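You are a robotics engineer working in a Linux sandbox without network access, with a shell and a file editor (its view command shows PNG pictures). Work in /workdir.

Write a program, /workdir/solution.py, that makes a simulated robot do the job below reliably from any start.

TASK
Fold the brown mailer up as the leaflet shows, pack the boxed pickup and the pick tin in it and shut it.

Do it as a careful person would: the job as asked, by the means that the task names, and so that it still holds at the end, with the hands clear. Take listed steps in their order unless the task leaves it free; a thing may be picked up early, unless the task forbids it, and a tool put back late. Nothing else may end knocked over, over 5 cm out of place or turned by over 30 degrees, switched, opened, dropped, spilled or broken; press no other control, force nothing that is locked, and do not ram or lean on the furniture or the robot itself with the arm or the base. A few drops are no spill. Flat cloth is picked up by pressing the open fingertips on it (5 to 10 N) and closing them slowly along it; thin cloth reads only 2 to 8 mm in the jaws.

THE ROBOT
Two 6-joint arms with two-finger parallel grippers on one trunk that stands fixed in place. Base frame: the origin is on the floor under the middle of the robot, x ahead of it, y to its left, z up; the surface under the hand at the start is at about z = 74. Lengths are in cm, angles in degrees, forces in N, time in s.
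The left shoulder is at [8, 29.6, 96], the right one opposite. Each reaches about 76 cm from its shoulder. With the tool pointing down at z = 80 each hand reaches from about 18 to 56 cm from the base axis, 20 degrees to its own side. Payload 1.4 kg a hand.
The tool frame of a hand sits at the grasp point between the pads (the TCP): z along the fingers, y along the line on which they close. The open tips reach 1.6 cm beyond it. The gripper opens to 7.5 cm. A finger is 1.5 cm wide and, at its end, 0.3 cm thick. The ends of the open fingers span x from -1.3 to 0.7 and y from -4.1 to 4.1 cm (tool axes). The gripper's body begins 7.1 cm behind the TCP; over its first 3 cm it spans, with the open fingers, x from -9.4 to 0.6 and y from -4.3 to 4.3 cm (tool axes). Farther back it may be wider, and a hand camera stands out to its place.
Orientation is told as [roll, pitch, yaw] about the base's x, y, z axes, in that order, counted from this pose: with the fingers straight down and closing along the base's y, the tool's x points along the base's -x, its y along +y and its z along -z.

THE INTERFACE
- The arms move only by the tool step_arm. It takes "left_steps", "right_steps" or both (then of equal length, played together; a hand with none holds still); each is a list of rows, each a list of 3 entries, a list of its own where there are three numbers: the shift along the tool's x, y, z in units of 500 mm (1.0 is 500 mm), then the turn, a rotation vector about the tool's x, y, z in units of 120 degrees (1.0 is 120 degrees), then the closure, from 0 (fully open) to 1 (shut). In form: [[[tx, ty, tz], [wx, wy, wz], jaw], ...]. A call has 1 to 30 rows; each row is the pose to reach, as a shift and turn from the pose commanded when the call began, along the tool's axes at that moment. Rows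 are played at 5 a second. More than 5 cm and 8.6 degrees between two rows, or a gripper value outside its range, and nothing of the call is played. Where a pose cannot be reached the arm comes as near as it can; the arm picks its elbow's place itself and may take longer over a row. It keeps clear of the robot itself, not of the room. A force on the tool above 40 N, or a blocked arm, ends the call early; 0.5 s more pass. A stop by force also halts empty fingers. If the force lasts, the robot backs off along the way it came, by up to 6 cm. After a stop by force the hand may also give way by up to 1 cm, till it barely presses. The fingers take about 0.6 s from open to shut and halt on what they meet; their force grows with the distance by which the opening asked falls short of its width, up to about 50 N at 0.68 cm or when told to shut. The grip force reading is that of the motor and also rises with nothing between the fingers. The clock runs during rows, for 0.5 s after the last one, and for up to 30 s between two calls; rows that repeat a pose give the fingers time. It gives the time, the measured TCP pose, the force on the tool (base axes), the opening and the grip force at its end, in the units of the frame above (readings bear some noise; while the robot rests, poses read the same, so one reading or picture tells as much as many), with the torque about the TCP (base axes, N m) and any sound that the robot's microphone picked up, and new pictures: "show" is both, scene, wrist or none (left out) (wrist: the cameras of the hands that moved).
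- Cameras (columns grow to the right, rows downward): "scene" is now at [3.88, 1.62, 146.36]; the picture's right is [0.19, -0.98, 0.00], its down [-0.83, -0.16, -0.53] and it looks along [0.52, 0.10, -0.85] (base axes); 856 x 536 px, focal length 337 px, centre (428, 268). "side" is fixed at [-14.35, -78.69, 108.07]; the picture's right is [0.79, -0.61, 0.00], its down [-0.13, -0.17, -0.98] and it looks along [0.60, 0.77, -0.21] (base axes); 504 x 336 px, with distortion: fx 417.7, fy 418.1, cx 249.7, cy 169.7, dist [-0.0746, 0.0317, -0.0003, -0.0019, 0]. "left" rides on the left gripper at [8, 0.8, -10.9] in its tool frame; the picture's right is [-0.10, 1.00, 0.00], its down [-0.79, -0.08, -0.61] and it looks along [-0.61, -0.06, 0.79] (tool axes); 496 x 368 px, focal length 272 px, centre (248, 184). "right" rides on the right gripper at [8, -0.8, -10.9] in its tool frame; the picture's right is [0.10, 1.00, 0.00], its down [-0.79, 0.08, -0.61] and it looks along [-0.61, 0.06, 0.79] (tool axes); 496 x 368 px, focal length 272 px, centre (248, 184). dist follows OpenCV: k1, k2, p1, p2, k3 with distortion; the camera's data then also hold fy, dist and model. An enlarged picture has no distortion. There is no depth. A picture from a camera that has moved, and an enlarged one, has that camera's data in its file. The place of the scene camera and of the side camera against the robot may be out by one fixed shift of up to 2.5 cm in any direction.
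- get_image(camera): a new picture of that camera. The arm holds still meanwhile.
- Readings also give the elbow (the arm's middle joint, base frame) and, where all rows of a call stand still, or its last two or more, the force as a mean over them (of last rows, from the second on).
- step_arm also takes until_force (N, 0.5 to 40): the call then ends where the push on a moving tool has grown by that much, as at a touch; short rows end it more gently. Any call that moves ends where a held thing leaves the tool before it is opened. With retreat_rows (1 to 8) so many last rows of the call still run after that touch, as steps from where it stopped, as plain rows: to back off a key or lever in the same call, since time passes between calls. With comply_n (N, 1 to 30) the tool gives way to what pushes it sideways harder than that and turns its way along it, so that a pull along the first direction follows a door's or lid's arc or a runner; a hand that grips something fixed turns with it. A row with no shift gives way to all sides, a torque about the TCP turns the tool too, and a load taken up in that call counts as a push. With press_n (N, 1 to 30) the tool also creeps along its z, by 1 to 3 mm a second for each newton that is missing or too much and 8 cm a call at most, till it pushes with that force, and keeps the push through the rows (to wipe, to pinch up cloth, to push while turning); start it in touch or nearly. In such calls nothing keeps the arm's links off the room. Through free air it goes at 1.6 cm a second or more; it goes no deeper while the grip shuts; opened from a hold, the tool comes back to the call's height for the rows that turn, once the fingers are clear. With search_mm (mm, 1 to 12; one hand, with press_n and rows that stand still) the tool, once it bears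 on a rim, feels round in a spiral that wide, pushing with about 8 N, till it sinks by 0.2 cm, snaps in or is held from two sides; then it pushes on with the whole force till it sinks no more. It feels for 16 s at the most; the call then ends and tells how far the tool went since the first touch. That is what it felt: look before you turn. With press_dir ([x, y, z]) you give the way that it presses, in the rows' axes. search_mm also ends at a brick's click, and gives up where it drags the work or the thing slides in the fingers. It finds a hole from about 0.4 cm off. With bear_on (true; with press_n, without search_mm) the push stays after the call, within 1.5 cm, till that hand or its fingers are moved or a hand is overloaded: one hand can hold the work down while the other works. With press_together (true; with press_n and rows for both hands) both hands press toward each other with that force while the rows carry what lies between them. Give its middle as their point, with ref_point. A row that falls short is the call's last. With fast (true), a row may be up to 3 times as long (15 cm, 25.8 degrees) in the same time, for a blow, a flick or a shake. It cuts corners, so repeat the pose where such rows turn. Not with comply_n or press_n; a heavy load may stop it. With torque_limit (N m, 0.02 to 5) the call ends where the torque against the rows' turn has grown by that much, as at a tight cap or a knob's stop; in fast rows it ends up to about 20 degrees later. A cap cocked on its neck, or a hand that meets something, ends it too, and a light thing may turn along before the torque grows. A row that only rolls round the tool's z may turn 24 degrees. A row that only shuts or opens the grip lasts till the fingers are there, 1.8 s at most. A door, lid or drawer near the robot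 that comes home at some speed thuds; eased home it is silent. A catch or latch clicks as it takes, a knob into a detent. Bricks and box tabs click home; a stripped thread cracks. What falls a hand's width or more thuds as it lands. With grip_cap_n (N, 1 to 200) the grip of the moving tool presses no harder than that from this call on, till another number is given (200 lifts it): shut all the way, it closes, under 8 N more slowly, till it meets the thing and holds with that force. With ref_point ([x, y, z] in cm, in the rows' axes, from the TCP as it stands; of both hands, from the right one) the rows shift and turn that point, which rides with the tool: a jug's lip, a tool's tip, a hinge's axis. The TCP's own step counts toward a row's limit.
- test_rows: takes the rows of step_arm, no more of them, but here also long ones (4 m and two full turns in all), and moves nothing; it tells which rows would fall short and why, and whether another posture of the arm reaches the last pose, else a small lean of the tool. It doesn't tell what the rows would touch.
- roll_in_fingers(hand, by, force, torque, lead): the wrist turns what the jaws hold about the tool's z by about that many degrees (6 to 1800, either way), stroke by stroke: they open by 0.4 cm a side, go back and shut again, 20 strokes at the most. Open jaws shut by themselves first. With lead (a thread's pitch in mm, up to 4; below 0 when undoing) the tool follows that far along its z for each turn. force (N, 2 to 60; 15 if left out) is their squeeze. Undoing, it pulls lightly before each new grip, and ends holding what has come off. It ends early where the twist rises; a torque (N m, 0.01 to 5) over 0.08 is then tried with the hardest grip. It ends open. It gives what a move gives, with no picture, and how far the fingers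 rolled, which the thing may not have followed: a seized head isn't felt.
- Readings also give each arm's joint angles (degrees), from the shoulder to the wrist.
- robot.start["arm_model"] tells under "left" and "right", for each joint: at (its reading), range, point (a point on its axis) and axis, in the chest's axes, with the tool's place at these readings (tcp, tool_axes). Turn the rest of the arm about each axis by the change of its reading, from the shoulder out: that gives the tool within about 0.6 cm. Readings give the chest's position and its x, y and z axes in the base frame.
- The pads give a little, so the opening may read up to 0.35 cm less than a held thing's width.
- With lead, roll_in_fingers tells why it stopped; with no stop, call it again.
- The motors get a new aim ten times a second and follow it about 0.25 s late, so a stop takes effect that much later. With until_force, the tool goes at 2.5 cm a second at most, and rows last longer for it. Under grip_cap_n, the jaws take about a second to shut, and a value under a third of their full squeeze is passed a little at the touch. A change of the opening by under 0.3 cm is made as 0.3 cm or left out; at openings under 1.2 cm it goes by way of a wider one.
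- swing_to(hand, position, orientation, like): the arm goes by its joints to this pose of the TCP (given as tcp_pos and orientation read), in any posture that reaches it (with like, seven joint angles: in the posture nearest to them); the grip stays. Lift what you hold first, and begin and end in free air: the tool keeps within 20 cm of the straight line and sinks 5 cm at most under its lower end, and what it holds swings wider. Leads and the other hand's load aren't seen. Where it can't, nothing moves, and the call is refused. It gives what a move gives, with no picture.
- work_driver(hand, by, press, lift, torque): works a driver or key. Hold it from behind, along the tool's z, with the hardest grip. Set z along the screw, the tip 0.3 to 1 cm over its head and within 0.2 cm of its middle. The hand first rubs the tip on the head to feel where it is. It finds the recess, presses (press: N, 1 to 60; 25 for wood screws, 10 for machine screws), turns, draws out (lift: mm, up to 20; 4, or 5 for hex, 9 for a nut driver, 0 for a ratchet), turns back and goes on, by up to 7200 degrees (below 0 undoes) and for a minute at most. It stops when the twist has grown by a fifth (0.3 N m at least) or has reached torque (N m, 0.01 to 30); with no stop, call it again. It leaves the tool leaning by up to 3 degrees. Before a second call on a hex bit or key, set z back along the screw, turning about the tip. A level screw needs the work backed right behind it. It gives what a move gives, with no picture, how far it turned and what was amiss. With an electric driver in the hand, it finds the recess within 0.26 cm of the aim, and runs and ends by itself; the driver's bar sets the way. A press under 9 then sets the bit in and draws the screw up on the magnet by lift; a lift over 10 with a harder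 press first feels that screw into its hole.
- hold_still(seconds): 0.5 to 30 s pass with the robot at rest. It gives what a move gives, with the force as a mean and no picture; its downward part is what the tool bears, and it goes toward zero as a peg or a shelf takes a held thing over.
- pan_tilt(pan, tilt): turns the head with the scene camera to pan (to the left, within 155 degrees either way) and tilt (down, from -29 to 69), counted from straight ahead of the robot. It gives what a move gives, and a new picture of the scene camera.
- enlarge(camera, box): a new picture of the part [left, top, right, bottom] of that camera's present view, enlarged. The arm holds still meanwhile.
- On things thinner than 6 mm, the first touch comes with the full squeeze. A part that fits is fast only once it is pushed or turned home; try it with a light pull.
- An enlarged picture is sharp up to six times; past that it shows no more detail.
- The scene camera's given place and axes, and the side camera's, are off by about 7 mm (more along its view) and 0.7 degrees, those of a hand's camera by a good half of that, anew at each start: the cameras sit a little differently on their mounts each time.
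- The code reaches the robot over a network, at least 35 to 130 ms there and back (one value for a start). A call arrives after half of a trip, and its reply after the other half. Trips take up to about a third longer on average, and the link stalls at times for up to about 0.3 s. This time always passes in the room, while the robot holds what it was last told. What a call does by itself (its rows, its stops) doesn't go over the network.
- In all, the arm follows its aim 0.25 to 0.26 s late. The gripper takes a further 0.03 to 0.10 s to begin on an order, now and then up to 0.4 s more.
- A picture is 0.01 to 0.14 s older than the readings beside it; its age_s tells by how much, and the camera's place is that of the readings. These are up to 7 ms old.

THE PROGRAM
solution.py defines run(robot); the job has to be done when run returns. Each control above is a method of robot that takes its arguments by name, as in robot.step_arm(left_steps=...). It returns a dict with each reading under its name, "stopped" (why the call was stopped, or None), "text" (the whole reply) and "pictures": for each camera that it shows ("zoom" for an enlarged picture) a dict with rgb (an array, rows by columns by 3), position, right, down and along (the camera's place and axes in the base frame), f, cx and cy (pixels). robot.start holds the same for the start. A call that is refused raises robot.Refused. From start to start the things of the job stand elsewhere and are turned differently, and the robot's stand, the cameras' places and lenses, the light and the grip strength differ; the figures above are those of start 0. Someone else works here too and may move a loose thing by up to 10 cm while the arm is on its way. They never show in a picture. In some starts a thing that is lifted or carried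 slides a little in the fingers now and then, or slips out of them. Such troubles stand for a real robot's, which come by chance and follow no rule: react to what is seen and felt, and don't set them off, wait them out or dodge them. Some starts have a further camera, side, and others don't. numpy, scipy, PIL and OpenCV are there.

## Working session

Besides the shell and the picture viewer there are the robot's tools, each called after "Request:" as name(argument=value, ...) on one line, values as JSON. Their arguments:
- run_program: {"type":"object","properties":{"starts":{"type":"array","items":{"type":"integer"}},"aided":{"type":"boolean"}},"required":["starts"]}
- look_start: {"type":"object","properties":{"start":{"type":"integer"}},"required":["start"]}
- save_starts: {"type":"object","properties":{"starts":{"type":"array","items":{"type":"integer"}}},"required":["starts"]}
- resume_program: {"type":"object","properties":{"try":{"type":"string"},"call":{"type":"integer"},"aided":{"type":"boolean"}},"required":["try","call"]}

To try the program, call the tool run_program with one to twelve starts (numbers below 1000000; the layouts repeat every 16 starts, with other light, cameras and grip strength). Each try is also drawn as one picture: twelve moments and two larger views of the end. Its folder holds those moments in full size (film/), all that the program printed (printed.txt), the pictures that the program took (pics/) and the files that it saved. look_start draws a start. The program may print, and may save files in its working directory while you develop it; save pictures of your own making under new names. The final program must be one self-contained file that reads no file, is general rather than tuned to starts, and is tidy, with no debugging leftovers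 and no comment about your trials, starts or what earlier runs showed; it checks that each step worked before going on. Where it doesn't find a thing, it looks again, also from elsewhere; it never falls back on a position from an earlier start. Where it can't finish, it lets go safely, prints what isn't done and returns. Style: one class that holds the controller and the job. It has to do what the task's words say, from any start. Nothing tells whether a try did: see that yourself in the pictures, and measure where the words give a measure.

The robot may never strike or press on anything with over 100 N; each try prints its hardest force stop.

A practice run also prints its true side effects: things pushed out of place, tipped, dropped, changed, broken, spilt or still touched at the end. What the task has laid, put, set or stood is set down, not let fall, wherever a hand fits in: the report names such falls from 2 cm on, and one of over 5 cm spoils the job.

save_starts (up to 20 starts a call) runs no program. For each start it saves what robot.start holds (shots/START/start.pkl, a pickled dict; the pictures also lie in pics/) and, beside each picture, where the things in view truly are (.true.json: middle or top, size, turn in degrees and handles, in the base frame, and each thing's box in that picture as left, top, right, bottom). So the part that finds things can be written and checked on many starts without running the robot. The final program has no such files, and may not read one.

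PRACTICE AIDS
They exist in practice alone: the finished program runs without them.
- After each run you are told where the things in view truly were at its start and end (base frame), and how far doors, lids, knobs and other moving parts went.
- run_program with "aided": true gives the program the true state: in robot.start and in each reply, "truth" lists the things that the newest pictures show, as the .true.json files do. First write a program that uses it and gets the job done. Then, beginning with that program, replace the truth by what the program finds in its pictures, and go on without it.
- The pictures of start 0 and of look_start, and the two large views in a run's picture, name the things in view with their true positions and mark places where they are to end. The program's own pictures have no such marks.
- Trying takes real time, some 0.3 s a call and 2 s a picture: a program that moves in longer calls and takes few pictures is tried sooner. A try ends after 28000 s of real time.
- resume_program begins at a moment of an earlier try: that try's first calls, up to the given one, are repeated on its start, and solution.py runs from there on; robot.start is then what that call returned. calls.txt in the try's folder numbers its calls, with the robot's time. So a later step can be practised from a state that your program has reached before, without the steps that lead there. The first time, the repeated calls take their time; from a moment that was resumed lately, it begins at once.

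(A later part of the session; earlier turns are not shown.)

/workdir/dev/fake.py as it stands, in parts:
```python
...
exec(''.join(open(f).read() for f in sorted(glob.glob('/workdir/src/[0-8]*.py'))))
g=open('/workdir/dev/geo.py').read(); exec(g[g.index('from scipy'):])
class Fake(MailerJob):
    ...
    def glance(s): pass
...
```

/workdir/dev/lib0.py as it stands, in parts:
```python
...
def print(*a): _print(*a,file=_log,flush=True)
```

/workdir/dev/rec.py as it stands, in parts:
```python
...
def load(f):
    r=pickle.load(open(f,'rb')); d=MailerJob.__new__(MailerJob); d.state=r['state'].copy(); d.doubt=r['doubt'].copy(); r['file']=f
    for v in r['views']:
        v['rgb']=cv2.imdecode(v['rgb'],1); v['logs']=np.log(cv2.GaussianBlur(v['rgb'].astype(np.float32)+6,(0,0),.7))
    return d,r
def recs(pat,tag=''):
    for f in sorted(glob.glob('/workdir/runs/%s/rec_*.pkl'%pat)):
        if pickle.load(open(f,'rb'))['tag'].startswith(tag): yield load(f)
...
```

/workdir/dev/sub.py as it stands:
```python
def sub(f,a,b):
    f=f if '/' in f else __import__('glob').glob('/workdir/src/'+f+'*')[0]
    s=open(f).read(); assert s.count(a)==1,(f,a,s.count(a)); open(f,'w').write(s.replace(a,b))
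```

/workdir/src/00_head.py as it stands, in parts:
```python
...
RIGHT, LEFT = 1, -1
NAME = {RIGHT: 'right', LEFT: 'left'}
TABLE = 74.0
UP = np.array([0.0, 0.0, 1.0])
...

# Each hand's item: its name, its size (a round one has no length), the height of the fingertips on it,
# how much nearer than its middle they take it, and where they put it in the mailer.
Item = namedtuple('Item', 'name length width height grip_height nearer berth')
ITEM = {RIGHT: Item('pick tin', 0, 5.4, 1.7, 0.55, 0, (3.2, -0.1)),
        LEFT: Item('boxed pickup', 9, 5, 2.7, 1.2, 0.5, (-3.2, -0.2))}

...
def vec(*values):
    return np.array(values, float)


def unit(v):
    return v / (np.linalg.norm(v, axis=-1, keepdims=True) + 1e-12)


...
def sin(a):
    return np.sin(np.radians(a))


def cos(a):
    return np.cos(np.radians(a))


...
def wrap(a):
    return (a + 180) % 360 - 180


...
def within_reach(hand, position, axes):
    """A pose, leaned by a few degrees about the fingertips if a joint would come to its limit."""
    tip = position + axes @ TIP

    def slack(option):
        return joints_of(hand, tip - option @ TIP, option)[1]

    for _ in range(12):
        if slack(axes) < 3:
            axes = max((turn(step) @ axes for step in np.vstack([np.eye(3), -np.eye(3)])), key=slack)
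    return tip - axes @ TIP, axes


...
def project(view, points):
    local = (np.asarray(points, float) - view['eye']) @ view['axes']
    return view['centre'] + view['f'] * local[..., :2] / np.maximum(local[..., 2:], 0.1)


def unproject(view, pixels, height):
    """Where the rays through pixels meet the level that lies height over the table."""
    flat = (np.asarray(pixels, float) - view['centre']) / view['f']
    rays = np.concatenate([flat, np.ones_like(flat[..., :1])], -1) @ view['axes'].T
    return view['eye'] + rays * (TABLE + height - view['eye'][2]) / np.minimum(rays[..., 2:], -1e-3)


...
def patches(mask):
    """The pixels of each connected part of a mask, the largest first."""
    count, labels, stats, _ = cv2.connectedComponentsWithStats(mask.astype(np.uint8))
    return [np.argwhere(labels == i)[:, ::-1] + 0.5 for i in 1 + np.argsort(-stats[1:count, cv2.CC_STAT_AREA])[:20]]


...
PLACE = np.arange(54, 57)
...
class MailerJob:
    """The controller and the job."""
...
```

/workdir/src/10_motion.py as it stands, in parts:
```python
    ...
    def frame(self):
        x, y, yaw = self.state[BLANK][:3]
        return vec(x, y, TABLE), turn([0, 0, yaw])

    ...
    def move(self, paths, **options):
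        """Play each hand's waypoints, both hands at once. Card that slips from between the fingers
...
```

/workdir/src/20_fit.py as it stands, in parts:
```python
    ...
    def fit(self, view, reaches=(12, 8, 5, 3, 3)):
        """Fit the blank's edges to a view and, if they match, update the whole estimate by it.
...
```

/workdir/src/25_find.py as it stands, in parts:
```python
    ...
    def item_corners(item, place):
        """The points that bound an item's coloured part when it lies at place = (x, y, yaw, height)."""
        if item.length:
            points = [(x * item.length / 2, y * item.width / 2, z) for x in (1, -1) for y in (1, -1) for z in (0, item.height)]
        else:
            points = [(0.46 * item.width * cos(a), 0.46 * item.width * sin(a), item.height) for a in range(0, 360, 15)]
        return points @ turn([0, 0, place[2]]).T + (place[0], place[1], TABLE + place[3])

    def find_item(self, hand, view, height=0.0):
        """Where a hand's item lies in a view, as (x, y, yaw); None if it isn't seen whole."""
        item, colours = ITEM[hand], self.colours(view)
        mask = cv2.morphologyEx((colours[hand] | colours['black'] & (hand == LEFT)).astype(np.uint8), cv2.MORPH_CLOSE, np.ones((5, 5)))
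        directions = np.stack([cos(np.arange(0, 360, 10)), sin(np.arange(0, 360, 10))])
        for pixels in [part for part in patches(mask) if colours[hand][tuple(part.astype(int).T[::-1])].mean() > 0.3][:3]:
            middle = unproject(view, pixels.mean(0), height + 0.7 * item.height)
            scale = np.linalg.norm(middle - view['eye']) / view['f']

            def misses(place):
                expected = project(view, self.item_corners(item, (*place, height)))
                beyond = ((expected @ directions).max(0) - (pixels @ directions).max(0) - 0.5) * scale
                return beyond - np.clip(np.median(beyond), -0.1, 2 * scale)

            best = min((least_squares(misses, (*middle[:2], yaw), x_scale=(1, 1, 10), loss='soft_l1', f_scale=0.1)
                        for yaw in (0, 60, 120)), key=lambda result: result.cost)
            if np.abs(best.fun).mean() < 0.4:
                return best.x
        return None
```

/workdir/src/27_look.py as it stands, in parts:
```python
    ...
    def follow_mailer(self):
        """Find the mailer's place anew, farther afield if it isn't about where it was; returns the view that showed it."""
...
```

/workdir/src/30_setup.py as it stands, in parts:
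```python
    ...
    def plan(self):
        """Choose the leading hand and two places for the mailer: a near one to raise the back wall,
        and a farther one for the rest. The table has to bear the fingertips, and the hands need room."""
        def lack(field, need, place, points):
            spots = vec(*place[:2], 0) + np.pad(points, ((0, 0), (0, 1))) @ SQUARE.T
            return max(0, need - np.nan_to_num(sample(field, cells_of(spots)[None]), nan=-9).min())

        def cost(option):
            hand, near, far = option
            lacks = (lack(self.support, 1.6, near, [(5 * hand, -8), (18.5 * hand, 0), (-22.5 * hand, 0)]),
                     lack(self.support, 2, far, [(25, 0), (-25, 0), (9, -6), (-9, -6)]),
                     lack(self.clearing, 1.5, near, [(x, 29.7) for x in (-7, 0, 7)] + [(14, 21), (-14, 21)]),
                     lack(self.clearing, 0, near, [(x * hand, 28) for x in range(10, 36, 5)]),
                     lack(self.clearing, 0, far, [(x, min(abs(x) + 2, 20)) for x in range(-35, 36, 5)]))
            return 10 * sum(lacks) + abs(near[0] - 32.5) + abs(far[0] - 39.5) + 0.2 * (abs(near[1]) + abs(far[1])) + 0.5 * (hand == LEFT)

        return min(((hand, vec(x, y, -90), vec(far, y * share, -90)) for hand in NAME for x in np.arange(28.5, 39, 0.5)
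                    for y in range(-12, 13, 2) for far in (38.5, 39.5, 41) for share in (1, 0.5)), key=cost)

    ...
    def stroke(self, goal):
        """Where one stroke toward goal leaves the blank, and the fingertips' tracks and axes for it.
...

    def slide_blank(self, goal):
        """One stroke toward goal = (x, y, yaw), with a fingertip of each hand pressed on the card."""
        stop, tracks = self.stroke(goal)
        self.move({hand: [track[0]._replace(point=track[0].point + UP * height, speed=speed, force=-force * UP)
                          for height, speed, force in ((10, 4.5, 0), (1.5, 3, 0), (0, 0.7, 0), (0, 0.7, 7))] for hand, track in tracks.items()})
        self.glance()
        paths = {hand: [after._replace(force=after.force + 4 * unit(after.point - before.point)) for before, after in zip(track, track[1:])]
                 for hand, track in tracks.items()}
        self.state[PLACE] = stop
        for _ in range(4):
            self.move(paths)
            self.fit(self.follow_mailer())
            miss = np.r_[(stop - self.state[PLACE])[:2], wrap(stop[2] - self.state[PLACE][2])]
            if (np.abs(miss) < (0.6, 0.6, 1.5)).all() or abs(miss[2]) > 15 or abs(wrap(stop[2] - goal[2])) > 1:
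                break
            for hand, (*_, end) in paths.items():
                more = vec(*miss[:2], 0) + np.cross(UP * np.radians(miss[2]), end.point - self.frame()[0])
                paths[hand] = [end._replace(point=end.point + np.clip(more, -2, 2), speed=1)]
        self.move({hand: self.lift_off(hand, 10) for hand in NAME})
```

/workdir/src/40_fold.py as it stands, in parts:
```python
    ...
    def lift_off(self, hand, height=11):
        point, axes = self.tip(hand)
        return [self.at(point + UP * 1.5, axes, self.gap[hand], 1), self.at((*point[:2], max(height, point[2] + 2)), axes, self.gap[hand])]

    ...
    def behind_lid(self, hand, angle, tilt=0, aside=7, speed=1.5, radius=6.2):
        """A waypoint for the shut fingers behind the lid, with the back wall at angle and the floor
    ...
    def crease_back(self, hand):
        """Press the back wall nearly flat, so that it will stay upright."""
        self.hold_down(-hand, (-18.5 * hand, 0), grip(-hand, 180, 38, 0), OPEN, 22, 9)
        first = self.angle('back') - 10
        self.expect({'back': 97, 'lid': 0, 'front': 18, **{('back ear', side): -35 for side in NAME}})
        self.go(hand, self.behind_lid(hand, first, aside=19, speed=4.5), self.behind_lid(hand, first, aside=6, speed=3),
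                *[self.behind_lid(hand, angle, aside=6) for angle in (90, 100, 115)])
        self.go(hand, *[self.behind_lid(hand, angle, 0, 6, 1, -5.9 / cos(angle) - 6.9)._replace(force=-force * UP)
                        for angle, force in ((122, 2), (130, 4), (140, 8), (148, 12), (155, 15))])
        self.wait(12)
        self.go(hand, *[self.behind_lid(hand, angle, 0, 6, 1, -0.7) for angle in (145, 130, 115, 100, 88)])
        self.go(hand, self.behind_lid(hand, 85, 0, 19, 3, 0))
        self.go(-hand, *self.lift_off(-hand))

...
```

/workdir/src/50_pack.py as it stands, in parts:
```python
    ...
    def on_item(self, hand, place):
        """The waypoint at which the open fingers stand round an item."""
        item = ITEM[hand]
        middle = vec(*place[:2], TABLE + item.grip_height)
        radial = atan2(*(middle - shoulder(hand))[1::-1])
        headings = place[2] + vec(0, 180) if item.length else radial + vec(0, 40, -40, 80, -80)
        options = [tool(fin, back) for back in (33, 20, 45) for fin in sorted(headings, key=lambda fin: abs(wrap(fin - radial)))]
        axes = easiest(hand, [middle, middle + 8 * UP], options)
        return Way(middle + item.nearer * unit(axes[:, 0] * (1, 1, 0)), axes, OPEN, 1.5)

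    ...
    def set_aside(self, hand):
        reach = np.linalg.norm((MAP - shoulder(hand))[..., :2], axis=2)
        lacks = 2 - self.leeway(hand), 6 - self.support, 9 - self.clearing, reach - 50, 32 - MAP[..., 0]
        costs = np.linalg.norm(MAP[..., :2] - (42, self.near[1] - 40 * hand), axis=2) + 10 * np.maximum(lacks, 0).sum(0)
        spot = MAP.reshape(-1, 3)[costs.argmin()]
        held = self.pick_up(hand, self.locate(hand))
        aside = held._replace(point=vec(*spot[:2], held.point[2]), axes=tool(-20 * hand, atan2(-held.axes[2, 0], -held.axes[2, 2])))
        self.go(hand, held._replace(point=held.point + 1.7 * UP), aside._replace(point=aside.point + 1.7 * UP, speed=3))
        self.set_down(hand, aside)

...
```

View /tmp/a.png

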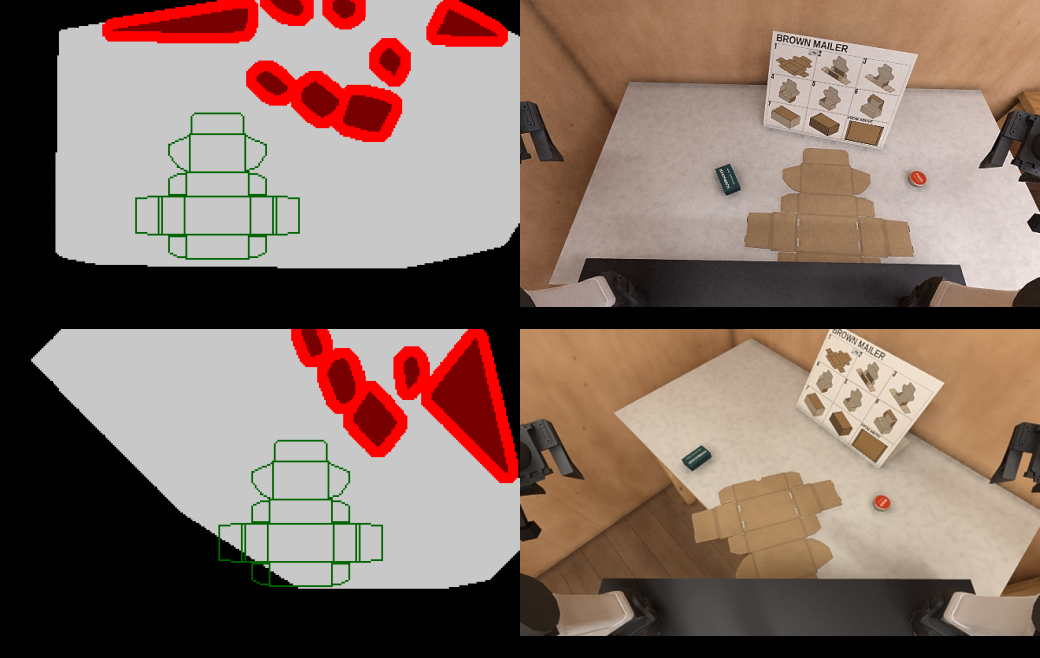

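```bash
cd /workdir && cat > /tmp/e.py <<'EOF'
import sys; sys.path.insert(0,'/workdir/dev')
from sub import sub
sub('00',"    for _ in range(12):\n        if slack(axes) < 3:","    for _ in range(22):\n        if slack(axes) < 3:")
sub('00','"""A pose, leaned by a few degrees about','"""A pose, leaned about')
sub('40',"self.behind_lid(hand, first, aside=19, speed=4.5)","self.behind_lid(hand, first, aside=17.5, speed=4.5)")
sub('40',"self.behind_lid(hand, 85, 0, 19, 3, 0))","self.behind_lid(hand, 85, 0, 17.5, 3, 0))")
sub('30',"""            return 10 * sum(lacks) + abs(near[0] - 32.5) + abs(far[0] - 39.5) + 0.2 * (abs(near[1]) + abs(far[1])) + 0.5 * (hand == LEFT)""",
"""            awkward = abs(near[0] - 32.5) + abs(far[0] - 39.5) + 0.2 * (abs(near[1]) + abs(far[1])) + max(0, -4 - hand * far[1])
            return 10 * sum(lacks) + awkward + 0.5 * (hand == LEFT)""")
sub('30',"for share in (1, 0.5)), key=cost)","for share in (1, 0.75, 0.5)), key=cost)")
s=open('/workdir/src/30_setup.py').read()
a=s.index("    def slide_blank(")
s=s[:a]+'''    def slide_blank(self, goal):
        """One stroke toward goal = (x, y, yaw), with a fingertip of each hand pressed evenly on the card."""
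        def drag(ways):
            for hand in NAME:
                excess = self.reading[NAME[hand] + '_wrist_force'][2] - 12
                lifts[hand] = np.clip(lifts[hand] + np.clip(excess / 50, -0.1, 0.4), -0.3, 0.8)
            self.move({hand: [way._replace(point=way.point + lifts[hand] * UP)] for hand, way in ways.items()})

        stop, tracks = self.stroke(goal)
        lifts = dict.fromkeys(NAME, 0.0)
        self.move({hand: [track[0]._replace(point=track[0].point + UP * height, speed=speed, force=-force * UP)
                          for height, speed, force in ((10, 4.5, 0), (1.5, 3, 0), (0, 0.7, 0), (0, 0.7, 7))] for hand, track in tracks.items()})
        self.glance()
        for i in range(1, len(tracks[RIGHT])):
            ways = {hand: track[i]._replace(force=track[i].force + 4 * unit(track[i].point - track[i - 1].point)) for hand, track in tracks.items()}
            self.state[PLACE] += np.r_[(stop - self.state[PLACE])[:2], wrap(stop[2] - self.state[PLACE][2])] / (len(tracks[RIGHT]) - i)
            drag(ways)
        for _ in range(3):
            self.fit(self.follow_mailer())
            miss = np.r_[(stop - self.state[PLACE])[:2], wrap(stop[2] - self.state[PLACE][2])]
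            if (np.abs(miss) < (0.6, 0.6, 1.5)).all() or abs(miss[2]) > 15 or abs(wrap(stop[2] - goal[2])) > 1:
                break
            for hand, way in ways.items():
                more = vec(*miss[:2], 0) + np.cross(UP * np.radians(miss[2]), way.point - self.frame()[0])
                ways[hand] = way._replace(point=way.point + np.clip(0.8 * more, -2, 2), speed=1)
            drag(ways)
        self.move({hand: self.lift_off(hand, 10) for hand in NAME})
'''
open('/workdir/src/30_setup.py','w').write(s)
s=open('/workdir/src/25_find.py').read()
a=s.index("    def find_item(")
s=s[:a]+'''    def find_item(self, hand, view):
        """Where a hand's item lies in a view, as (x, y, yaw, height); None if it isn't seen whole.
        From near by, its size in the picture tells how far the hand's height is off."""
        item, colours = ITEM[hand], self.colours(view)
        mask = cv2.morphologyEx((colours[hand] | colours['black'] & (hand == LEFT)).astype(np.uint8), cv2.MORPH_CLOSE, np.ones((5, 5)))
        directions = np.stack([cos(np.arange(0, 360, 10)), sin(np.arange(0, 360, 10))])
        for pixels in [part for part in patches(mask) if colours[hand][tuple(part.astype(int).T[::-1])].mean() > 0.3][:3]:
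            middle = unproject(view, pixels.mean(0), 0.7 * item.height)
            scale = np.linalg.norm(middle - view['eye']) / view['f']

            def misses(place):
                expected = project(view, self.item_corners(item, place))
                beyond = ((expected @ directions).max(0) - (pixels @ directions).max(0) - 0.5) * scale
                if scale < 0.11:
                    return np.r_[beyond - item.rim, 0.02 * place[3]]
                return np.r_[beyond - np.clip(np.median(beyond), -0.1, 2 * scale), 10 * place[3]]

            best = min((least_squares(misses, (*middle[:2], yaw, 0), x_scale=(1, 1, 10, 1), loss='soft_l1', f_scale=0.1)
                        for yaw in (0, 60, 120)), key=lambda result: result.cost)
            if np.abs(best.fun).mean() < 0.4 and abs(best.x[3]) < 3.5:
                return best.x
        return None
'''
open('/workdir/src/25_find.py','w').write(s)
sub('00',"""# Each hand's item: its name, its size (a round one has no length), the height of the fingertips on it,
# how much nearer than its middle they take it, and where they put it in the mailer.
Item = namedtuple('Item', 'name length width height grip_height nearer berth')
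ITEM = {RIGHT: Item('pick tin', 0, 5.4, 1.7, 0.55, 0, (3.2, -0.1)),
        LEFT: Item('boxed pickup', 9, 5, 2.7, 1.2, 0.5, (-3.2, -0.2))}""",
"""# Each hand's item: its name, its size (a round one has no length), the rim of it that pictures lose, the height
# of the fingertips on it, how much nearer than its middle they take it, and where they put it in the mailer.
Item = namedtuple('Item', 'name length width height rim grip_height nearer berth')
ITEM = {RIGHT: Item('pick tin', 0, 5.4, 1.7, 0.1, 0.55, 0, (3.2, -0.1)),
        LEFT: Item('boxed pickup', 9, 5, 2.7, 0.16, 1.2, 0.5, (-3.2, -0.2))}""")
sub('50',"middle = vec(*place[:2], TABLE + item.grip_height)","middle = vec(*place[:2], TABLE + place[3] + item.grip_height)")
sub('50',"aside = held._replace(point=vec(*spot[:2], held.point[2]), axes","aside = held._replace(point=spot + ITEM[hand].grip_height * UP, axes")
EOF
python3 /tmp/e.py; cat > /tmp/v.py <<'EOF'
exec(open('/workdir/dev/rec.py').read())
for hand in NAME:
  for d,r in [*recs('098*','item%d'%hand),*recs('100*','item%d'%hand),*recs('094*','item%d'%hand)]:
    v=r['views'][0]
    if not v['hand']: continue
    p=d.find_item(hand,v); t=r['T'][ITEM[hand].name]
    print(hand,'%.1f,%.1f h%.2f s%.3f'%(*(p[:2]-t['centre'][:2]-(r['bias']+np.zeros(3))[:2]),p[3],np.linalg.norm(vec(*p[:2],75)-v['eye'])/v['f']),end=' | ')
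  print()
for f in sorted(glob.glob('runs/098*/ck_1.pkl')+glob.glob('runs/100*/ck_1.pkl')):
    d=MailerJob.__new__(MailerJob); d.__dict__.update(pickle.load(open(f,'rb'))); print(f[5:16],*d.plan())
EOF
python3 /tmp/v.py
```

```text
1 0.6,-0.1 h-0.19 s0.081 | 1 0.4,0.1 h-0.03 s0.082 | 1 0.8,0.1 h-0.21 s0.083 | 1 -0.0,0.2 h-0.15 s0.081 | 1 0.2,-0.1 h-0.38 s0.084 | 1 -0.1,0.2 h0.02 s0.078 | 1 0.1,0.1 h-0.03 s0.082 | 1 0.3,-0.1 h-0.26 s0.084 | 1 0.4,-0.0 h-0.16 s0.081 | 1 0.5,-0.1 h-0.28 s0.083 | 1 0.1,0.5 h-0.13 s0.081 | 1 0.4,0.1 h-0.34 s0.082 | 1 0.4,0.1 h-0.06 s0.082 | 1 0.4,0.1 h-0.13 s0.081 | 1 0.5,-0.2 h-0.25 s0.084 | 1 0.4,-0.2 h-0.23 s0.084 | 
-1 0.2,-0.1 h-0.23 s0.085 | -1 -0.0,-0.7 h-0.32 s0.086 | -1 0.1,-0.3 h-0.23 s0.086 | -1 -0.3,-0.6 h-0.23 s0.083 | -1 -0.1,0.0 h-0.50 s0.083 | -1 0.3,-0.1 h-0.22 s0.088 | -1 0.4,-0.3 h-0.15 s0.086 | -1 0.0,-0.6 h-0.23 s0.086 | -1 0.2,-0.1 h-0.26 s0.085 | -1 -2.1,0.8 h-2.00 s0.081 | -1 -2.2,0.9 h-2.05 s0.085 | -1 -1.3,0.2 h-1.58 s0.086 | -1 0.5,-0.1 h-0.30 s0.086 | -1 -0.2,0.0 h-0.12 s0.086 | -1 -0.3,-0.6 h-0.17 s0.085 | -1 0.0,0.0 h-0.35 s0.085 | -1 -0.3,-0.6 h-0.21 s0.083 | -1 0.3,-0.3 h-0.18 s0.087 | 
098_start12 1 [ 31.   0. -90.] [ 39.5   0.  -90. ]
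098_start4/ 1 [ 32.5   0.  -90. ] [ 39.5   0.  -90. ]
098_start5/ 1 [ 38.5   0.  -90. ] [ 39.5   0.  -90. ]
100_start0/ 1 [ 36.   0. -90.] [ 39.5   0.  -90. ]
100_start1/ -1 [ 33. -12. -90.] [ 38.5 -12.  -90. ]
100_start3/ 1 [ 32.5   0.  -90. ] [ 39.5   0.  -90. ]
100_start7/ 1 [ 28.5  12.  -90. ] [ 38.5  12.  -90. ]
100_start8/ 1 [ 32.5   0.  -90. ] [ 39.5   0.  -90. ]
```

```bash
cd /workdir && ls && wc -l src/* && cat dev/mk && cat src/00_head.py src/10_motion.py
```

```text
__pycache__
dev
old
pics
runs
shots
solution.py
src
start0
  351 src/00_head.py
  114 src/10_motion.py
  170 src/20_fit.py
   94 src/25_find.py
   99 src/27_look.py
  144 src/30_setup.py
  305 src/40_fold.py
   89 src/50_pack.py
   92 src/60_close.py
   61 src/70_job.py
   11 src/90_run.py
 1530 total
#!/bin/bash
cd /workdir; cat src/[0-8]*.py dev/harness.py dev/job.py dev/$1.py dev/tail.py > solution.py; python3 -m py_compile solution.py
"""Fold the brown mailer, pack the boxed pickup and the pick tin in it, and shut it.

Lengths are in cm and angles in degrees. The mailer's frame has its origin on the table under the
middle of the floor panel, X to the right, Y toward the lid and Z up.
"""
import re
from collections import namedtuple

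import cv2
import numpy as np
from scipy.optimize import least_squares
from scipy.spatial.transform import Rotation

RIGHT, LEFT = 1, -1
NAME = {RIGHT: 'right', LEFT: 'left'}
TABLE = 74.0
UP = np.array([0.0, 0.0, 1.0])
FINGERS_DOWN = np.diag([-1.0, 1.0, -1.0])
TIP = np.array([0.1, 0.0, 1.6])
PALM = np.array([0.7, 0.0, -6.0])  # the edge between the fingers
CAMERA = np.array([8.0, 0.0, -12.5])  # from the fingertips
WRIST = np.array([-4.3, 0.0, -19.0])
DECK_EDGE = 18.5  # the nearest that a hand's camera may come, for the robot's own body
OPEN = 7.5
CELL = 0.5
MAP = np.stack(np.meshgrid(np.arange(0, 95, CELL), np.arange(-75, 75, CELL), TABLE, indexing='ij'), -1)[:, :, 0]
CARD = 0.3
EAR_IN = 75
HINGE = np.array([0.0, 5.64, 7.05])  # the lid's, when the walls stand

# Stages of rolling a side: the angles of its three creases, where the fingertip bears on the inner wall,
# the hand's lean and its opening. While the fingertip draws away from the creases, the top one bends.
ROLL = ((6, 5, 20, 4.8, 52, 0), (15, 10, 27, 4.6, 55, 0), (30, 12, 30, 4.5, 60, 2), (45, 14, 30, 4.5, 62, 5),
        (60, 15, 30, 4.5, 62, 7.5), (75, 16, 30, 4.5, 58, 7.5), (89, 20, 30, 4.6, 50, 7.5), (90, 35, 32, 4.8, 42, 7.5),
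        (90, 50, 33, 5, 35, 7.5), (90, 65, 34, 5.1, 30, 7.5), (90, 80, 38, 5.1, 22, 7), (90, 88, 46, 5, 8, 5.3),
        (90, 92, 58, 4.8, -5, 4))

# Where the hands look at the flat blank from: the fingertips' place (ahead, aside, up) and grip()'s angles.
SIGHTS = (((2, 17, 12), 90, 0, 0), ((2, 15, 11), 90, 20, 45), ((-2, 15, 11), 130, 35, 0), ((-5, 14, 12), 175, 30, 0),
          ((6, 16, 9), 90, 15, 10), ((0, 14, 13), 90, 50, 10), ((-2, 15, 12), 170, 25, -40))
WIDE = (40, 40, 25, 15, 8, 4, 3, 3)  # how many pixels away a fit seeks edges, round by round

# Each hand's item: its name, its size (a round one has no length), the rim of it that pictures lose, the height
# of the fingertips on it, how much nearer than its middle they take it, and where they put it in the mailer.
Item = namedtuple('Item', 'name length width height rim grip_height nearer berth')
ITEM = {RIGHT: Item('pick tin', 0, 5.4, 1.7, 0.1, 0.55, 0, (3.2, -0.1)),
        LEFT: Item('boxed pickup', 9, 5, 2.7, 0.16, 1.2, 0.5, (-3.2, -0.2))}

# A waypoint of the fingertips: speed is in cm a row, force is what the hand is to push with there, by that part.
Way = namedtuple('Way', 'point axes gap speed force part', defaults=(0.0, 3.0, (0, 0, 0), TIP))


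def vec(*values):
    return np.array(values, float)


def unit(v):
    return v / (np.linalg.norm(v, axis=-1, keepdims=True) + 1e-12)


def turn(v):
    return cv2.Rodrigues(np.radians(np.asarray(v, float)))[0]


def turn_of(matrix):
    return np.degrees(Rotation.from_matrix(matrix).as_rotvec())


def sin(a):
    return np.sin(np.radians(a))


def cos(a):
    return np.cos(np.radians(a))


def atan2(y, x):
    return np.degrees(np.arctan2(y, x))


def wrap(a):
    return (a + 180) % 360 - 180


def tool(fin=90, back=0, side=0):
    """Fingers down with their broad part toward the heading fin; the wrist then leans away from
    that heading by back, and to the right of it by side."""
    return turn([0, 0, fin]) @ turn([side, 0, 0]) @ turn([0, -back, 0]) @ FINGERS_DOWN


def grip(hand, fin=90, back=0, side=0):
    """tool() as told for the right hand, mirrored for the left one."""
    return tool(fin, back, side) if hand == RIGHT else tool(180 - fin, back, -side)


SQUARE = turn([0, 0, -90])  # the mailer's axes when its lid points away from the robot

# The arm: base turn, upper arm, forearm and wrist link (from the vertical), wrist swing and roll.
UPPER_ARM, FOREARM, WRIST_LINK = 26.4, 25.23, 7.38
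WRIST_TO_TCP = vec(4.34, 0, 16.67)
STIFFNESS = vec(250, 300, 220, 15, 14, 9)  # N m a radian
JOINT_STEPS = np.eye(6) + np.pad(np.triu(np.ones((3, 3)), 1), (1, 2))  # how each motor changes those angles


def shoulder(hand):
    return vec(6, -30 * hand, 96)


def joints_of(hand, position, axes):
    """The joint angles for a TCP pose, and how many degrees they keep from the nearest limit."""
    wrist = position - axes @ WRIST_TO_TCP - shoulder(hand)
    heading = atan2(wrist[1], wrist[0])
    local = turn([0, 0, -heading]) @ axes
    link = atan2(local[0, 2], local[2, 2]) % 360
    swing = -np.degrees(np.arcsin(np.clip(local[1, 2], -1, 1)))
    roll = atan2(local[1, 0], local[1, 1])
    out = np.hypot(wrist[0], wrist[1]) - 2 - WRIST_LINK * sin(link)
    up = wrist[2] - WRIST_LINK * cos(link)
    bend = (out ** 2 + up ** 2 - UPPER_ARM ** 2 - FOREARM ** 2) / (2 * UPPER_ARM * FOREARM)
    elbow = np.degrees(np.arccos(np.clip(bend, -1, 1)))
    upper = atan2(out, up) - atan2(FOREARM * sin(elbow), UPPER_ARM + FOREARM * cos(elbow))
    slack = min(elbow - 12 - 100 * max(bend - 1, 0), 161 - elbow, 88 - abs(link - upper - elbow - 13.75),
                88 - abs(swing), 118 - abs(roll), upper + 88)
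    return vec(heading, upper, upper + elbow, link, swing, roll), slack


def pose_of(hand, q):
    out = 2 + UPPER_ARM * sin(q[1]) + FOREARM * sin(q[2]) + WRIST_LINK * sin(q[3])
    up = UPPER_ARM * cos(q[1]) + FOREARM * cos(q[2]) + WRIST_LINK * cos(q[3])
    axes = turn([0, 0, q[0]]) @ turn([0, q[3], 0]) @ turn([q[4], 0, 0]) @ turn([0, 0, q[5]])
    return shoulder(hand) + vec(out * cos(q[0]), out * sin(q[0]), up) + axes @ WRIST_TO_TCP, axes


def turned_by(hand, position, axes, change):
    """A TCP pose after the motors have turned by change."""
    q, _ = joints_of(hand, position, axes)
    before, after = pose_of(hand, q), pose_of(hand, q + change @ JOINT_STEPS)
    return position + after[0] - before[0], after[1] @ before[1].T @ axes


def pushing(hand, position, axes, force, part):
    """The command that makes the soft joints push with force when the hand is held at this pose."""
    if not np.any(force):
        return position, axes
    nudged = [turned_by(hand, position, axes, step) for step in np.degrees(1e-4) * np.eye(6)]
    torques = np.array([p - position + (a - axes) @ part for p, a in nudged]) / 1e-4 @ force / 100
    return turned_by(hand, position, axes, np.degrees(torques / STIFFNESS))


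def within_reach(hand, position, axes):
    """A pose, leaned about the fingertips if a joint would come to its limit."""
    tip = position + axes @ TIP

    def slack(option):
        return joints_of(hand, tip - option @ TIP, option)[1]

    for _ in range(22):
        if slack(axes) < 3:
            axes = max((turn(step) @ axes for step in np.vstack([np.eye(3), -np.eye(3)])), key=slack)
    return tip - axes @ TIP, axes


def room(hand, points, axes):
    """The least margin, in degrees of a joint, that an arm keeps with its fingertips at these points."""
    behind = min(-5, (axes @ CAMERA)[0], (axes @ WRIST)[0] - 2)
    return min(min(joints_of(hand, point - axes @ TIP, axes)[1], 5 * (point[0] + behind - DECK_EDGE)) for point in points)


def easiest(hand, points, options):
    """The first of these tool axes that leaves the arm room at all points, or else the roomiest."""
    return max(options, key=lambda axes: min(room(hand, points, axes), 15))


def clearance(axes, gap):
    """How far the lowest corner of the fingertips lies below their middle."""
    return 0.6 * abs(axes[2, 0]) + (gap / 2 + 0.3) * abs(axes[2, 1])


def blank_panels():
    """The flat blank: for each panel its parent, a point of its crease, the way that it extends
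    from there, and its convex outline, which begins and ends on the crease."""
    def both_halves(points):
        return points + [(-x, y) for x, y in reversed(points)]

    panels = {
        'floor': (None, (0, 0), (0, 1), both_halves([(9.33, -5.64), (9.33, 5.64)])),
        'front': ('floor', (0, -5.64), (0, -1), both_halves([(9, -5.64), (9, -12.45)])),
        'back': ('floor', (0, 5.64), (0, 1), both_halves([(9, 5.64), (9, 12.54)])),
        'lid': ('back', (0, 12.54), (0, 1), both_halves([(8.2, 12.54), (8.2, 23.53)])),
        'tuck': ('lid', (0, 23.53), (0, 1), both_halves(
            [(7.7, 23.53), (7.7, 27.65), (7.5, 28.5), (7.1, 29.1), (6.5, 29.5), (5.7, 29.65)]))}
    ear = [(9, 5.8), (14.05, 5.8), (14.05, 10.7), (11.6, 12.03), (9, 12.24)]
    wing = [(8.2, 12.7), (10.2, 13.3), (11.4, 14.1), (12.2, 14.9), (14.05, 17.3), (14.05, 20.6), (8.2, 22.8)]
    for s in (RIGHT, LEFT):
        for name, parent, outline in (
                ('front ear', 'front', [(x, -y) for x, y in ear]),
                ('back ear', 'back', ear),
                ('wing', 'lid', wing),
                ('outer', 'floor', [(9.33, -5.72), (16.23, -5.72), (16.23, 5.72), (9.33, 5.72)]),
                ('top', ('outer', s), [(16.23, -5.28), (16.92, -5.28), (16.92, 5.28), (16.23, 5.28)]),
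                ('inner', ('top', s), [(16.92, -5.28), (23.58, -5.02), (23.58, 5.02), (16.92, 5.28)])):
            panels[name, s] = (parent, (s * outline[0][0], 0), (s, 0), [(s * x, y) for x, y in outline])
    return panels


def outline_samples(panels, step=0.45):
    """Points along the panels' edges: the panel, the point and the edge's outward normal."""
    owners, points, normals = [], [], []
    for index, (name, (_, _, _, outline)) in enumerate(panels.items()):
        corners = np.array(outline, float)
        for a, b in zip(corners, np.roll(corners, -1, 0)):
            normal = unit(vec(b[1] - a[1], a[0] - b[0]))
            normal *= np.sign(normal @ (a - corners.mean(0)))
            count = max(1, int(np.linalg.norm(b - a) / step))
            for share in (np.arange(count) + 0.5) / count:
                x, y = a + (b - a) * share
                on_notch = y < -12.4 and abs(x) < 1.3
                on_tab = abs(x) > 23.5 and 1.8 < abs(y) < 4.1
                if not (on_notch or on_tab):
                    owners.append(index)
                    points.append((x, y, 0))
                    normals.append((*normal, 0))
    return np.array(owners), np.array(points), np.array(normals)


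PANELS = blank_panels()
MIDDLE = vec(0, 4.6, 0)  # of the smallest circle round the flat blank
INDEX = {name: i for i, name in enumerate(PANELS)}
EARS = [(ear, side) for ear in ('front ear', 'back ear') for side in NAME]
PARENT = [INDEX.get(panel[0]) for panel in PANELS.values()]
CREASE = np.array([(*panel[1], 0) for panel in PANELS.values()], float)
CREASE_AXIS = np.cross([(*panel[2], 0) for panel in PANELS.values()], UP)
OUTLINE = [np.array([(x, y, 0) for x, y in panel[3]], float) for panel in PANELS.values()]
EDGE_OWNER, EDGE_POINT, EDGE_NORMAL = outline_samples(PANELS)
CARRIED_BY = np.eye(len(PANELS), dtype=bool)
for _child, _parent in enumerate(PARENT[1:], 1):
    CARRIED_BY[_child] |= CARRIED_BY[_parent]


def shape_of(blank):
    """Each panel's rotation and shift from flat coordinates, for blank = (x, y, yaw, creases...)."""
    turns, shifts = [turn([0, 0, blank[2]])], [vec(blank[0], blank[1], TABLE + CARD / 2)]
    for i, parent in enumerate(PARENT[1:], 1):
        turns.append(turns[parent] @ turn(CREASE_AXIS[i] * blank[2 + i]))
        shifts.append(shifts[parent] + (turns[parent] - turns[i]) @ CREASE[i])
    return np.array(turns), np.array(shifts)


def panel_hits(shape, eye, points):
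    """For rays from eye through points: the nearest panel met, and where (1 is at the point)."""
    nearest, panel = np.full(len(points), np.inf), np.full(len(points), -1)
    for i, (axes, shift) in enumerate(zip(*shape)):
        start, rays = (eye - shift) @ axes, (points - eye) @ axes
        reach = -start[2] / np.where(np.abs(rays[:, 2]) < 1e-9, 1e-9, rays[:, 2])
        hit = start[:2] + reach[:, None] * rays[:, :2]
        corners = OUTLINE[i][:, :2]
        along = np.roll(corners, -1, 0) - corners
        cross = along[:, 0] * (hit[:, 1:] - corners[:, 1]) - along[:, 1] * (hit[:, :1] - corners[:, 0])
        better = ((cross > 0).all(1) | (cross < 0).all(1)) & (reach > 0) & (reach < nearest)
        nearest[better], panel[better] = reach[better], i
    return panel, nearest


def project(view, points):
    local = (np.asarray(points, float) - view['eye']) @ view['axes']
    return view['centre'] + view['f'] * local[..., :2] / np.maximum(local[..., 2:], 0.1)


def unproject(view, pixels, height):
    """Where the rays through pixels meet the level that lies height over the table."""
    flat = (np.asarray(pixels, float) - view['centre']) / view['f']
    rays = np.concatenate([flat, np.ones_like(flat[..., :1])], -1) @ view['axes'].T
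    return view['eye'] + rays * (TABLE + height - view['eye'][2]) / np.minimum(rays[..., 2:], -1e-3)


def cells_of(points):
    """Base coordinates as pixels of the map."""
    return (np.asarray(points)[..., 1::-1] - MAP[0, 0, 1::-1]) / CELL + 0.5


def filled(outlines, size=MAP.shape[:2]):
    """A mask of the convex hulls of these groups of pixels."""
    mask = np.zeros(size, np.uint8)
    for pixels in outlines:
        cv2.fillConvexPoly(mask, cv2.convexHull(np.round(8 * np.clip(pixels - 0.5, -4e3, 4e3)).astype(np.int32)), 1, shift=3)
    return mask > 0


def distance_to(mask):
    """How far each cell of the map lies from a mask; inside it, below zero."""
    outside, inside = (cv2.distanceTransform(m.astype(np.uint8), cv2.DIST_L2, 5) for m in (~mask, mask))
    return np.clip((outside - inside) * CELL, -99, 99)


def patches(mask):
    """The pixels of each connected part of a mask, the largest first."""
    count, labels, stats, _ = cv2.connectedComponentsWithStats(mask.astype(np.uint8))
    return [np.argwhere(labels == i)[:, ::-1] + 0.5 for i in 1 + np.argsort(-stats[1:count, cv2.CC_STAT_AREA])[:20]]


def sample(image, pixels):
    pixels = np.clip(pixels - 0.5, -9, 9999).astype(np.float32)
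    return cv2.remap(image, pixels[..., 0], pixels[..., 1], cv2.INTER_LINEAR,
                     borderMode=cv2.BORDER_CONSTANT, borderValue=(np.nan,) * 4)


# The estimate: each arm's errors (joint zeros, their slopes, its stand, its camera's mount), the
# scene camera's error, and the blank's place and crease angles.
ARM_SPREAD = np.r_[0.7, 1.5, 1.5, 4, 2.5, 3.5, [0.4] * 6, 0.9, 0.9, 0.9, 0.6, 0.8, 0.5, [0.5] * 3, [0.45] * 3]
ARM = {RIGHT: slice(0, 24), LEFT: slice(24, 48)}
SCENE = slice(48, 54)
BLANK = slice(54, 56 + len(PANELS))
PLACE = np.arange(54, 57)
WORK_MIDDLE = vec(36, 0, 80)


def true_pose(hand, position, axes, errors):
    """Where a hand truly is when it reads this pose: its joints' zeros are off and its wrist sags."""
    q, _ = joints_of(hand, position, axes)
    middle = vec(45 * hand, 45, 140, 170, 0, 0)
    change = errors[:6] + errors[6:12] * np.radians(q - middle)
    change[3] += 0.5 * sin(q[3])
    change[4] += 0.3 * sin(q[4]) * cos(q[3])
    position, axes = turned_by(hand, position, axes, change)
    stand = turn(errors[15:18])
    return WORK_MIDDLE + stand @ (position - WORK_MIDDLE) + errors[12:15], stand @ axes


class Upset(Exception):
    """A step has gone wrong; a fresh look and another try may mend it."""


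class Unfinished(Exception):
    """The job can't be finished; it carries what isn't done."""


class MailerJob:
    """The controller and the job."""

    def __init__(self, robot):
        self.robot = robot
        self.reading = dict(robot.start)
        self.command = {hand: self.read_pose(hand) for hand in NAME}
        self.gap = {hand: self.reading[NAME[hand] + '_width'] for hand in NAME}
        spread = np.r_[ARM_SPREAD, ARM_SPREAD, [1.5] * 3, [0.7] * 3, 5, 5, 10, [0.2] * (len(PANELS) - 1)]
        self.state, self.doubt = np.zeros(len(spread)), np.diag(spread ** 2)
        self.scene = robot.start['pictures']['scene']
        self.carrying = False
        self.clicks = 0
        self.support = self.clearing = self.lead = self.near = self.far = None
        self.unsure, self.locked = set(), set()

    # ------------------------------------------------------------------ moving

    def call(self, control, **arguments):
        reply = getattr(self.robot, control)(**arguments)
        self.reading.update(reply)
        self.clicks += ' '.join(re.findall('heard:.*', reply['text'])).count('click')
        return reply

    def read_pose(self, hand):
        angles = self.reading[NAME[hand] + '_orientation']
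        axes = Rotation.from_euler('xyz', angles, degrees=True).as_matrix() @ FINGERS_DOWN
        return vec(*self.reading[NAME[hand] + '_tcp_pos']), axes

    def width(self, hand):
        return self.reading[NAME[hand] + '_width']

    def force(self, hand):
        return np.linalg.norm(self.reading[NAME[hand] + '_wrist_force'])

    def frame(self):
        x, y, yaw = self.state[BLANK][:3]
        return vec(x, y, TABLE), turn([0, 0, yaw])

    def true_tip(self, hand):
        position, axes = true_pose(hand, *self.read_pose(hand), self.state[ARM[hand]])
        return position + axes @ TIP

    def tip(self, hand):
        """The point between a hand's fingertips and the tool's axes, in the mailer's frame."""
        position, axes = true_pose(hand, *self.read_pose(hand), self.state[ARM[hand]])
        origin, frame = self.frame()
        return (position + axes @ TIP - origin) @ frame, frame.T @ axes

    def at(self, point, axes, gap=0.0, speed=3.0, force=(0, 0, 0)):
        """A waypoint that is told in the mailer's frame."""
        origin, frame = self.frame()
        return Way(origin + frame @ point, frame @ axes, gap, speed, frame @ force)

    def aim(self, hand, point, axes):
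        """The pose to command so that the fingertips truly come to point."""
        wanted = point - axes @ TIP
        position, turned = wanted, axes
        for _ in range(4):
            got, got_axes = true_pose(hand, position, turned, self.state[ARM[hand]])
            position, turned = position + wanted - got, axes @ got_axes.T @ turned
        return position, turned

    @staticmethod
    def rows_between(start, end, speed):
        """Evenly spaced rows of (position, axes, gap) that take the fingertips along a straight line."""
        tips = [position + axes @ TIP for position, axes, _ in (start, end)]
        twist = turn_of(start[1].T @ end[1])
        count = int(max(np.linalg.norm(tips[1] - tips[0]) / speed, np.linalg.norm(twist) / min(8, 3 + 2 * speed))) + 1
        rows = []
        for share in np.arange(1, count + 1) / count:
            axes = start[1] @ turn(twist * share)
            rows.append((tips[0] + (tips[1] - tips[0]) * share - axes @ TIP, axes, start[2] + (end[2] - start[2]) * share))
        return rows

    def rows_to(self, hand, waypoints):
        rows = [(*self.command[hand], self.gap[hand])]
        for point, axes, gap, speed, force, part in waypoints:
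            pose = pushing(hand, *self.aim(hand, point, axes), force, part)
            rows += self.rows_between(rows[-1], (*within_reach(hand, *pose), gap), speed)
        return rows[1:]

    def move(self, paths, **options):
        """Play each hand's waypoints, both hands at once. Card that slips from between the fingers
        is no reason to stop."""
        rows = {hand: self.rows_to(hand, waypoints) for hand, waypoints in paths.items()}
        while rows:
            count = min(30, max(map(len, rows.values())))
            parts = {hand: (path + path[-1:] * count)[:count] for hand, path in rows.items()}
            steps = {NAME[hand] + '_steps': [
                [((position - self.command[hand][0]) @ self.command[hand][1] / 50).tolist(),
                 (turn_of(self.command[hand][1].T @ axes) / 120).tolist(), float(np.clip(1 - gap / OPEN, 0, 1))]
                for position, axes, gap in part] for hand, part in parts.items()}
            reply = self.call('step_arm', **steps, **options)
            stop = reply['stopped'] or ''
            if stop:
                count = int((re.findall(r'row (\d+)', stop) or [count])[0])
            for hand, part in parts.items():
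                self.command[hand], self.gap[hand] = part[count - 1][:2], part[count - 1][2]
            rows = {hand: path[count:] for hand, path in rows.items() if path[count:]}
            if 'held thing' in stop and not self.carrying:
                rows = {hand: self.rows_between((*self.read_pose(hand), self.gap[hand]), (*self.command[hand], self.gap[hand]), 2)
                        + rows.get(hand, []) for hand in NAME}
                self.command = {hand: self.read_pose(hand) for hand in NAME}
            elif stop:
                self.command = {hand: self.read_pose(hand) for hand in NAME}
                raise Upset(stop)
            for hand in parts:
                for row, far, turned in re.findall(NAME[hand] + r' hand .*?\(row (\d+).*?short by ([\d.]+) cm and ([\d.]+)', reply['text']):
                    if int(row) == count:
                        self.command[hand] = self.read_pose(hand)
                    if float(far) > 1.5 or float(turned) > 8:
                        raise Upset('a pose is out of reach')

    def go(self, hand, *waypoints, **options):
        self.move({hand: waypoints}, **options)

    def shut(self, hand, way, force):
        """Close the jaws at a waypoint until they rest, which takes a while on card that gives."""
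        for _ in range(6):
            before = self.width(hand)
            self.go(hand, *[way._replace(gap=0)] * 3, grip_cap_n=force)
            if before - self.width(hand) < 0.15 or self.width(hand) < CARD + 0.1:
                break

    def wait(self, seconds):
        while seconds > 0:
            self.call('hold_still', seconds=float(np.clip(seconds, 0.5, 30)))
            seconds -= 30
```

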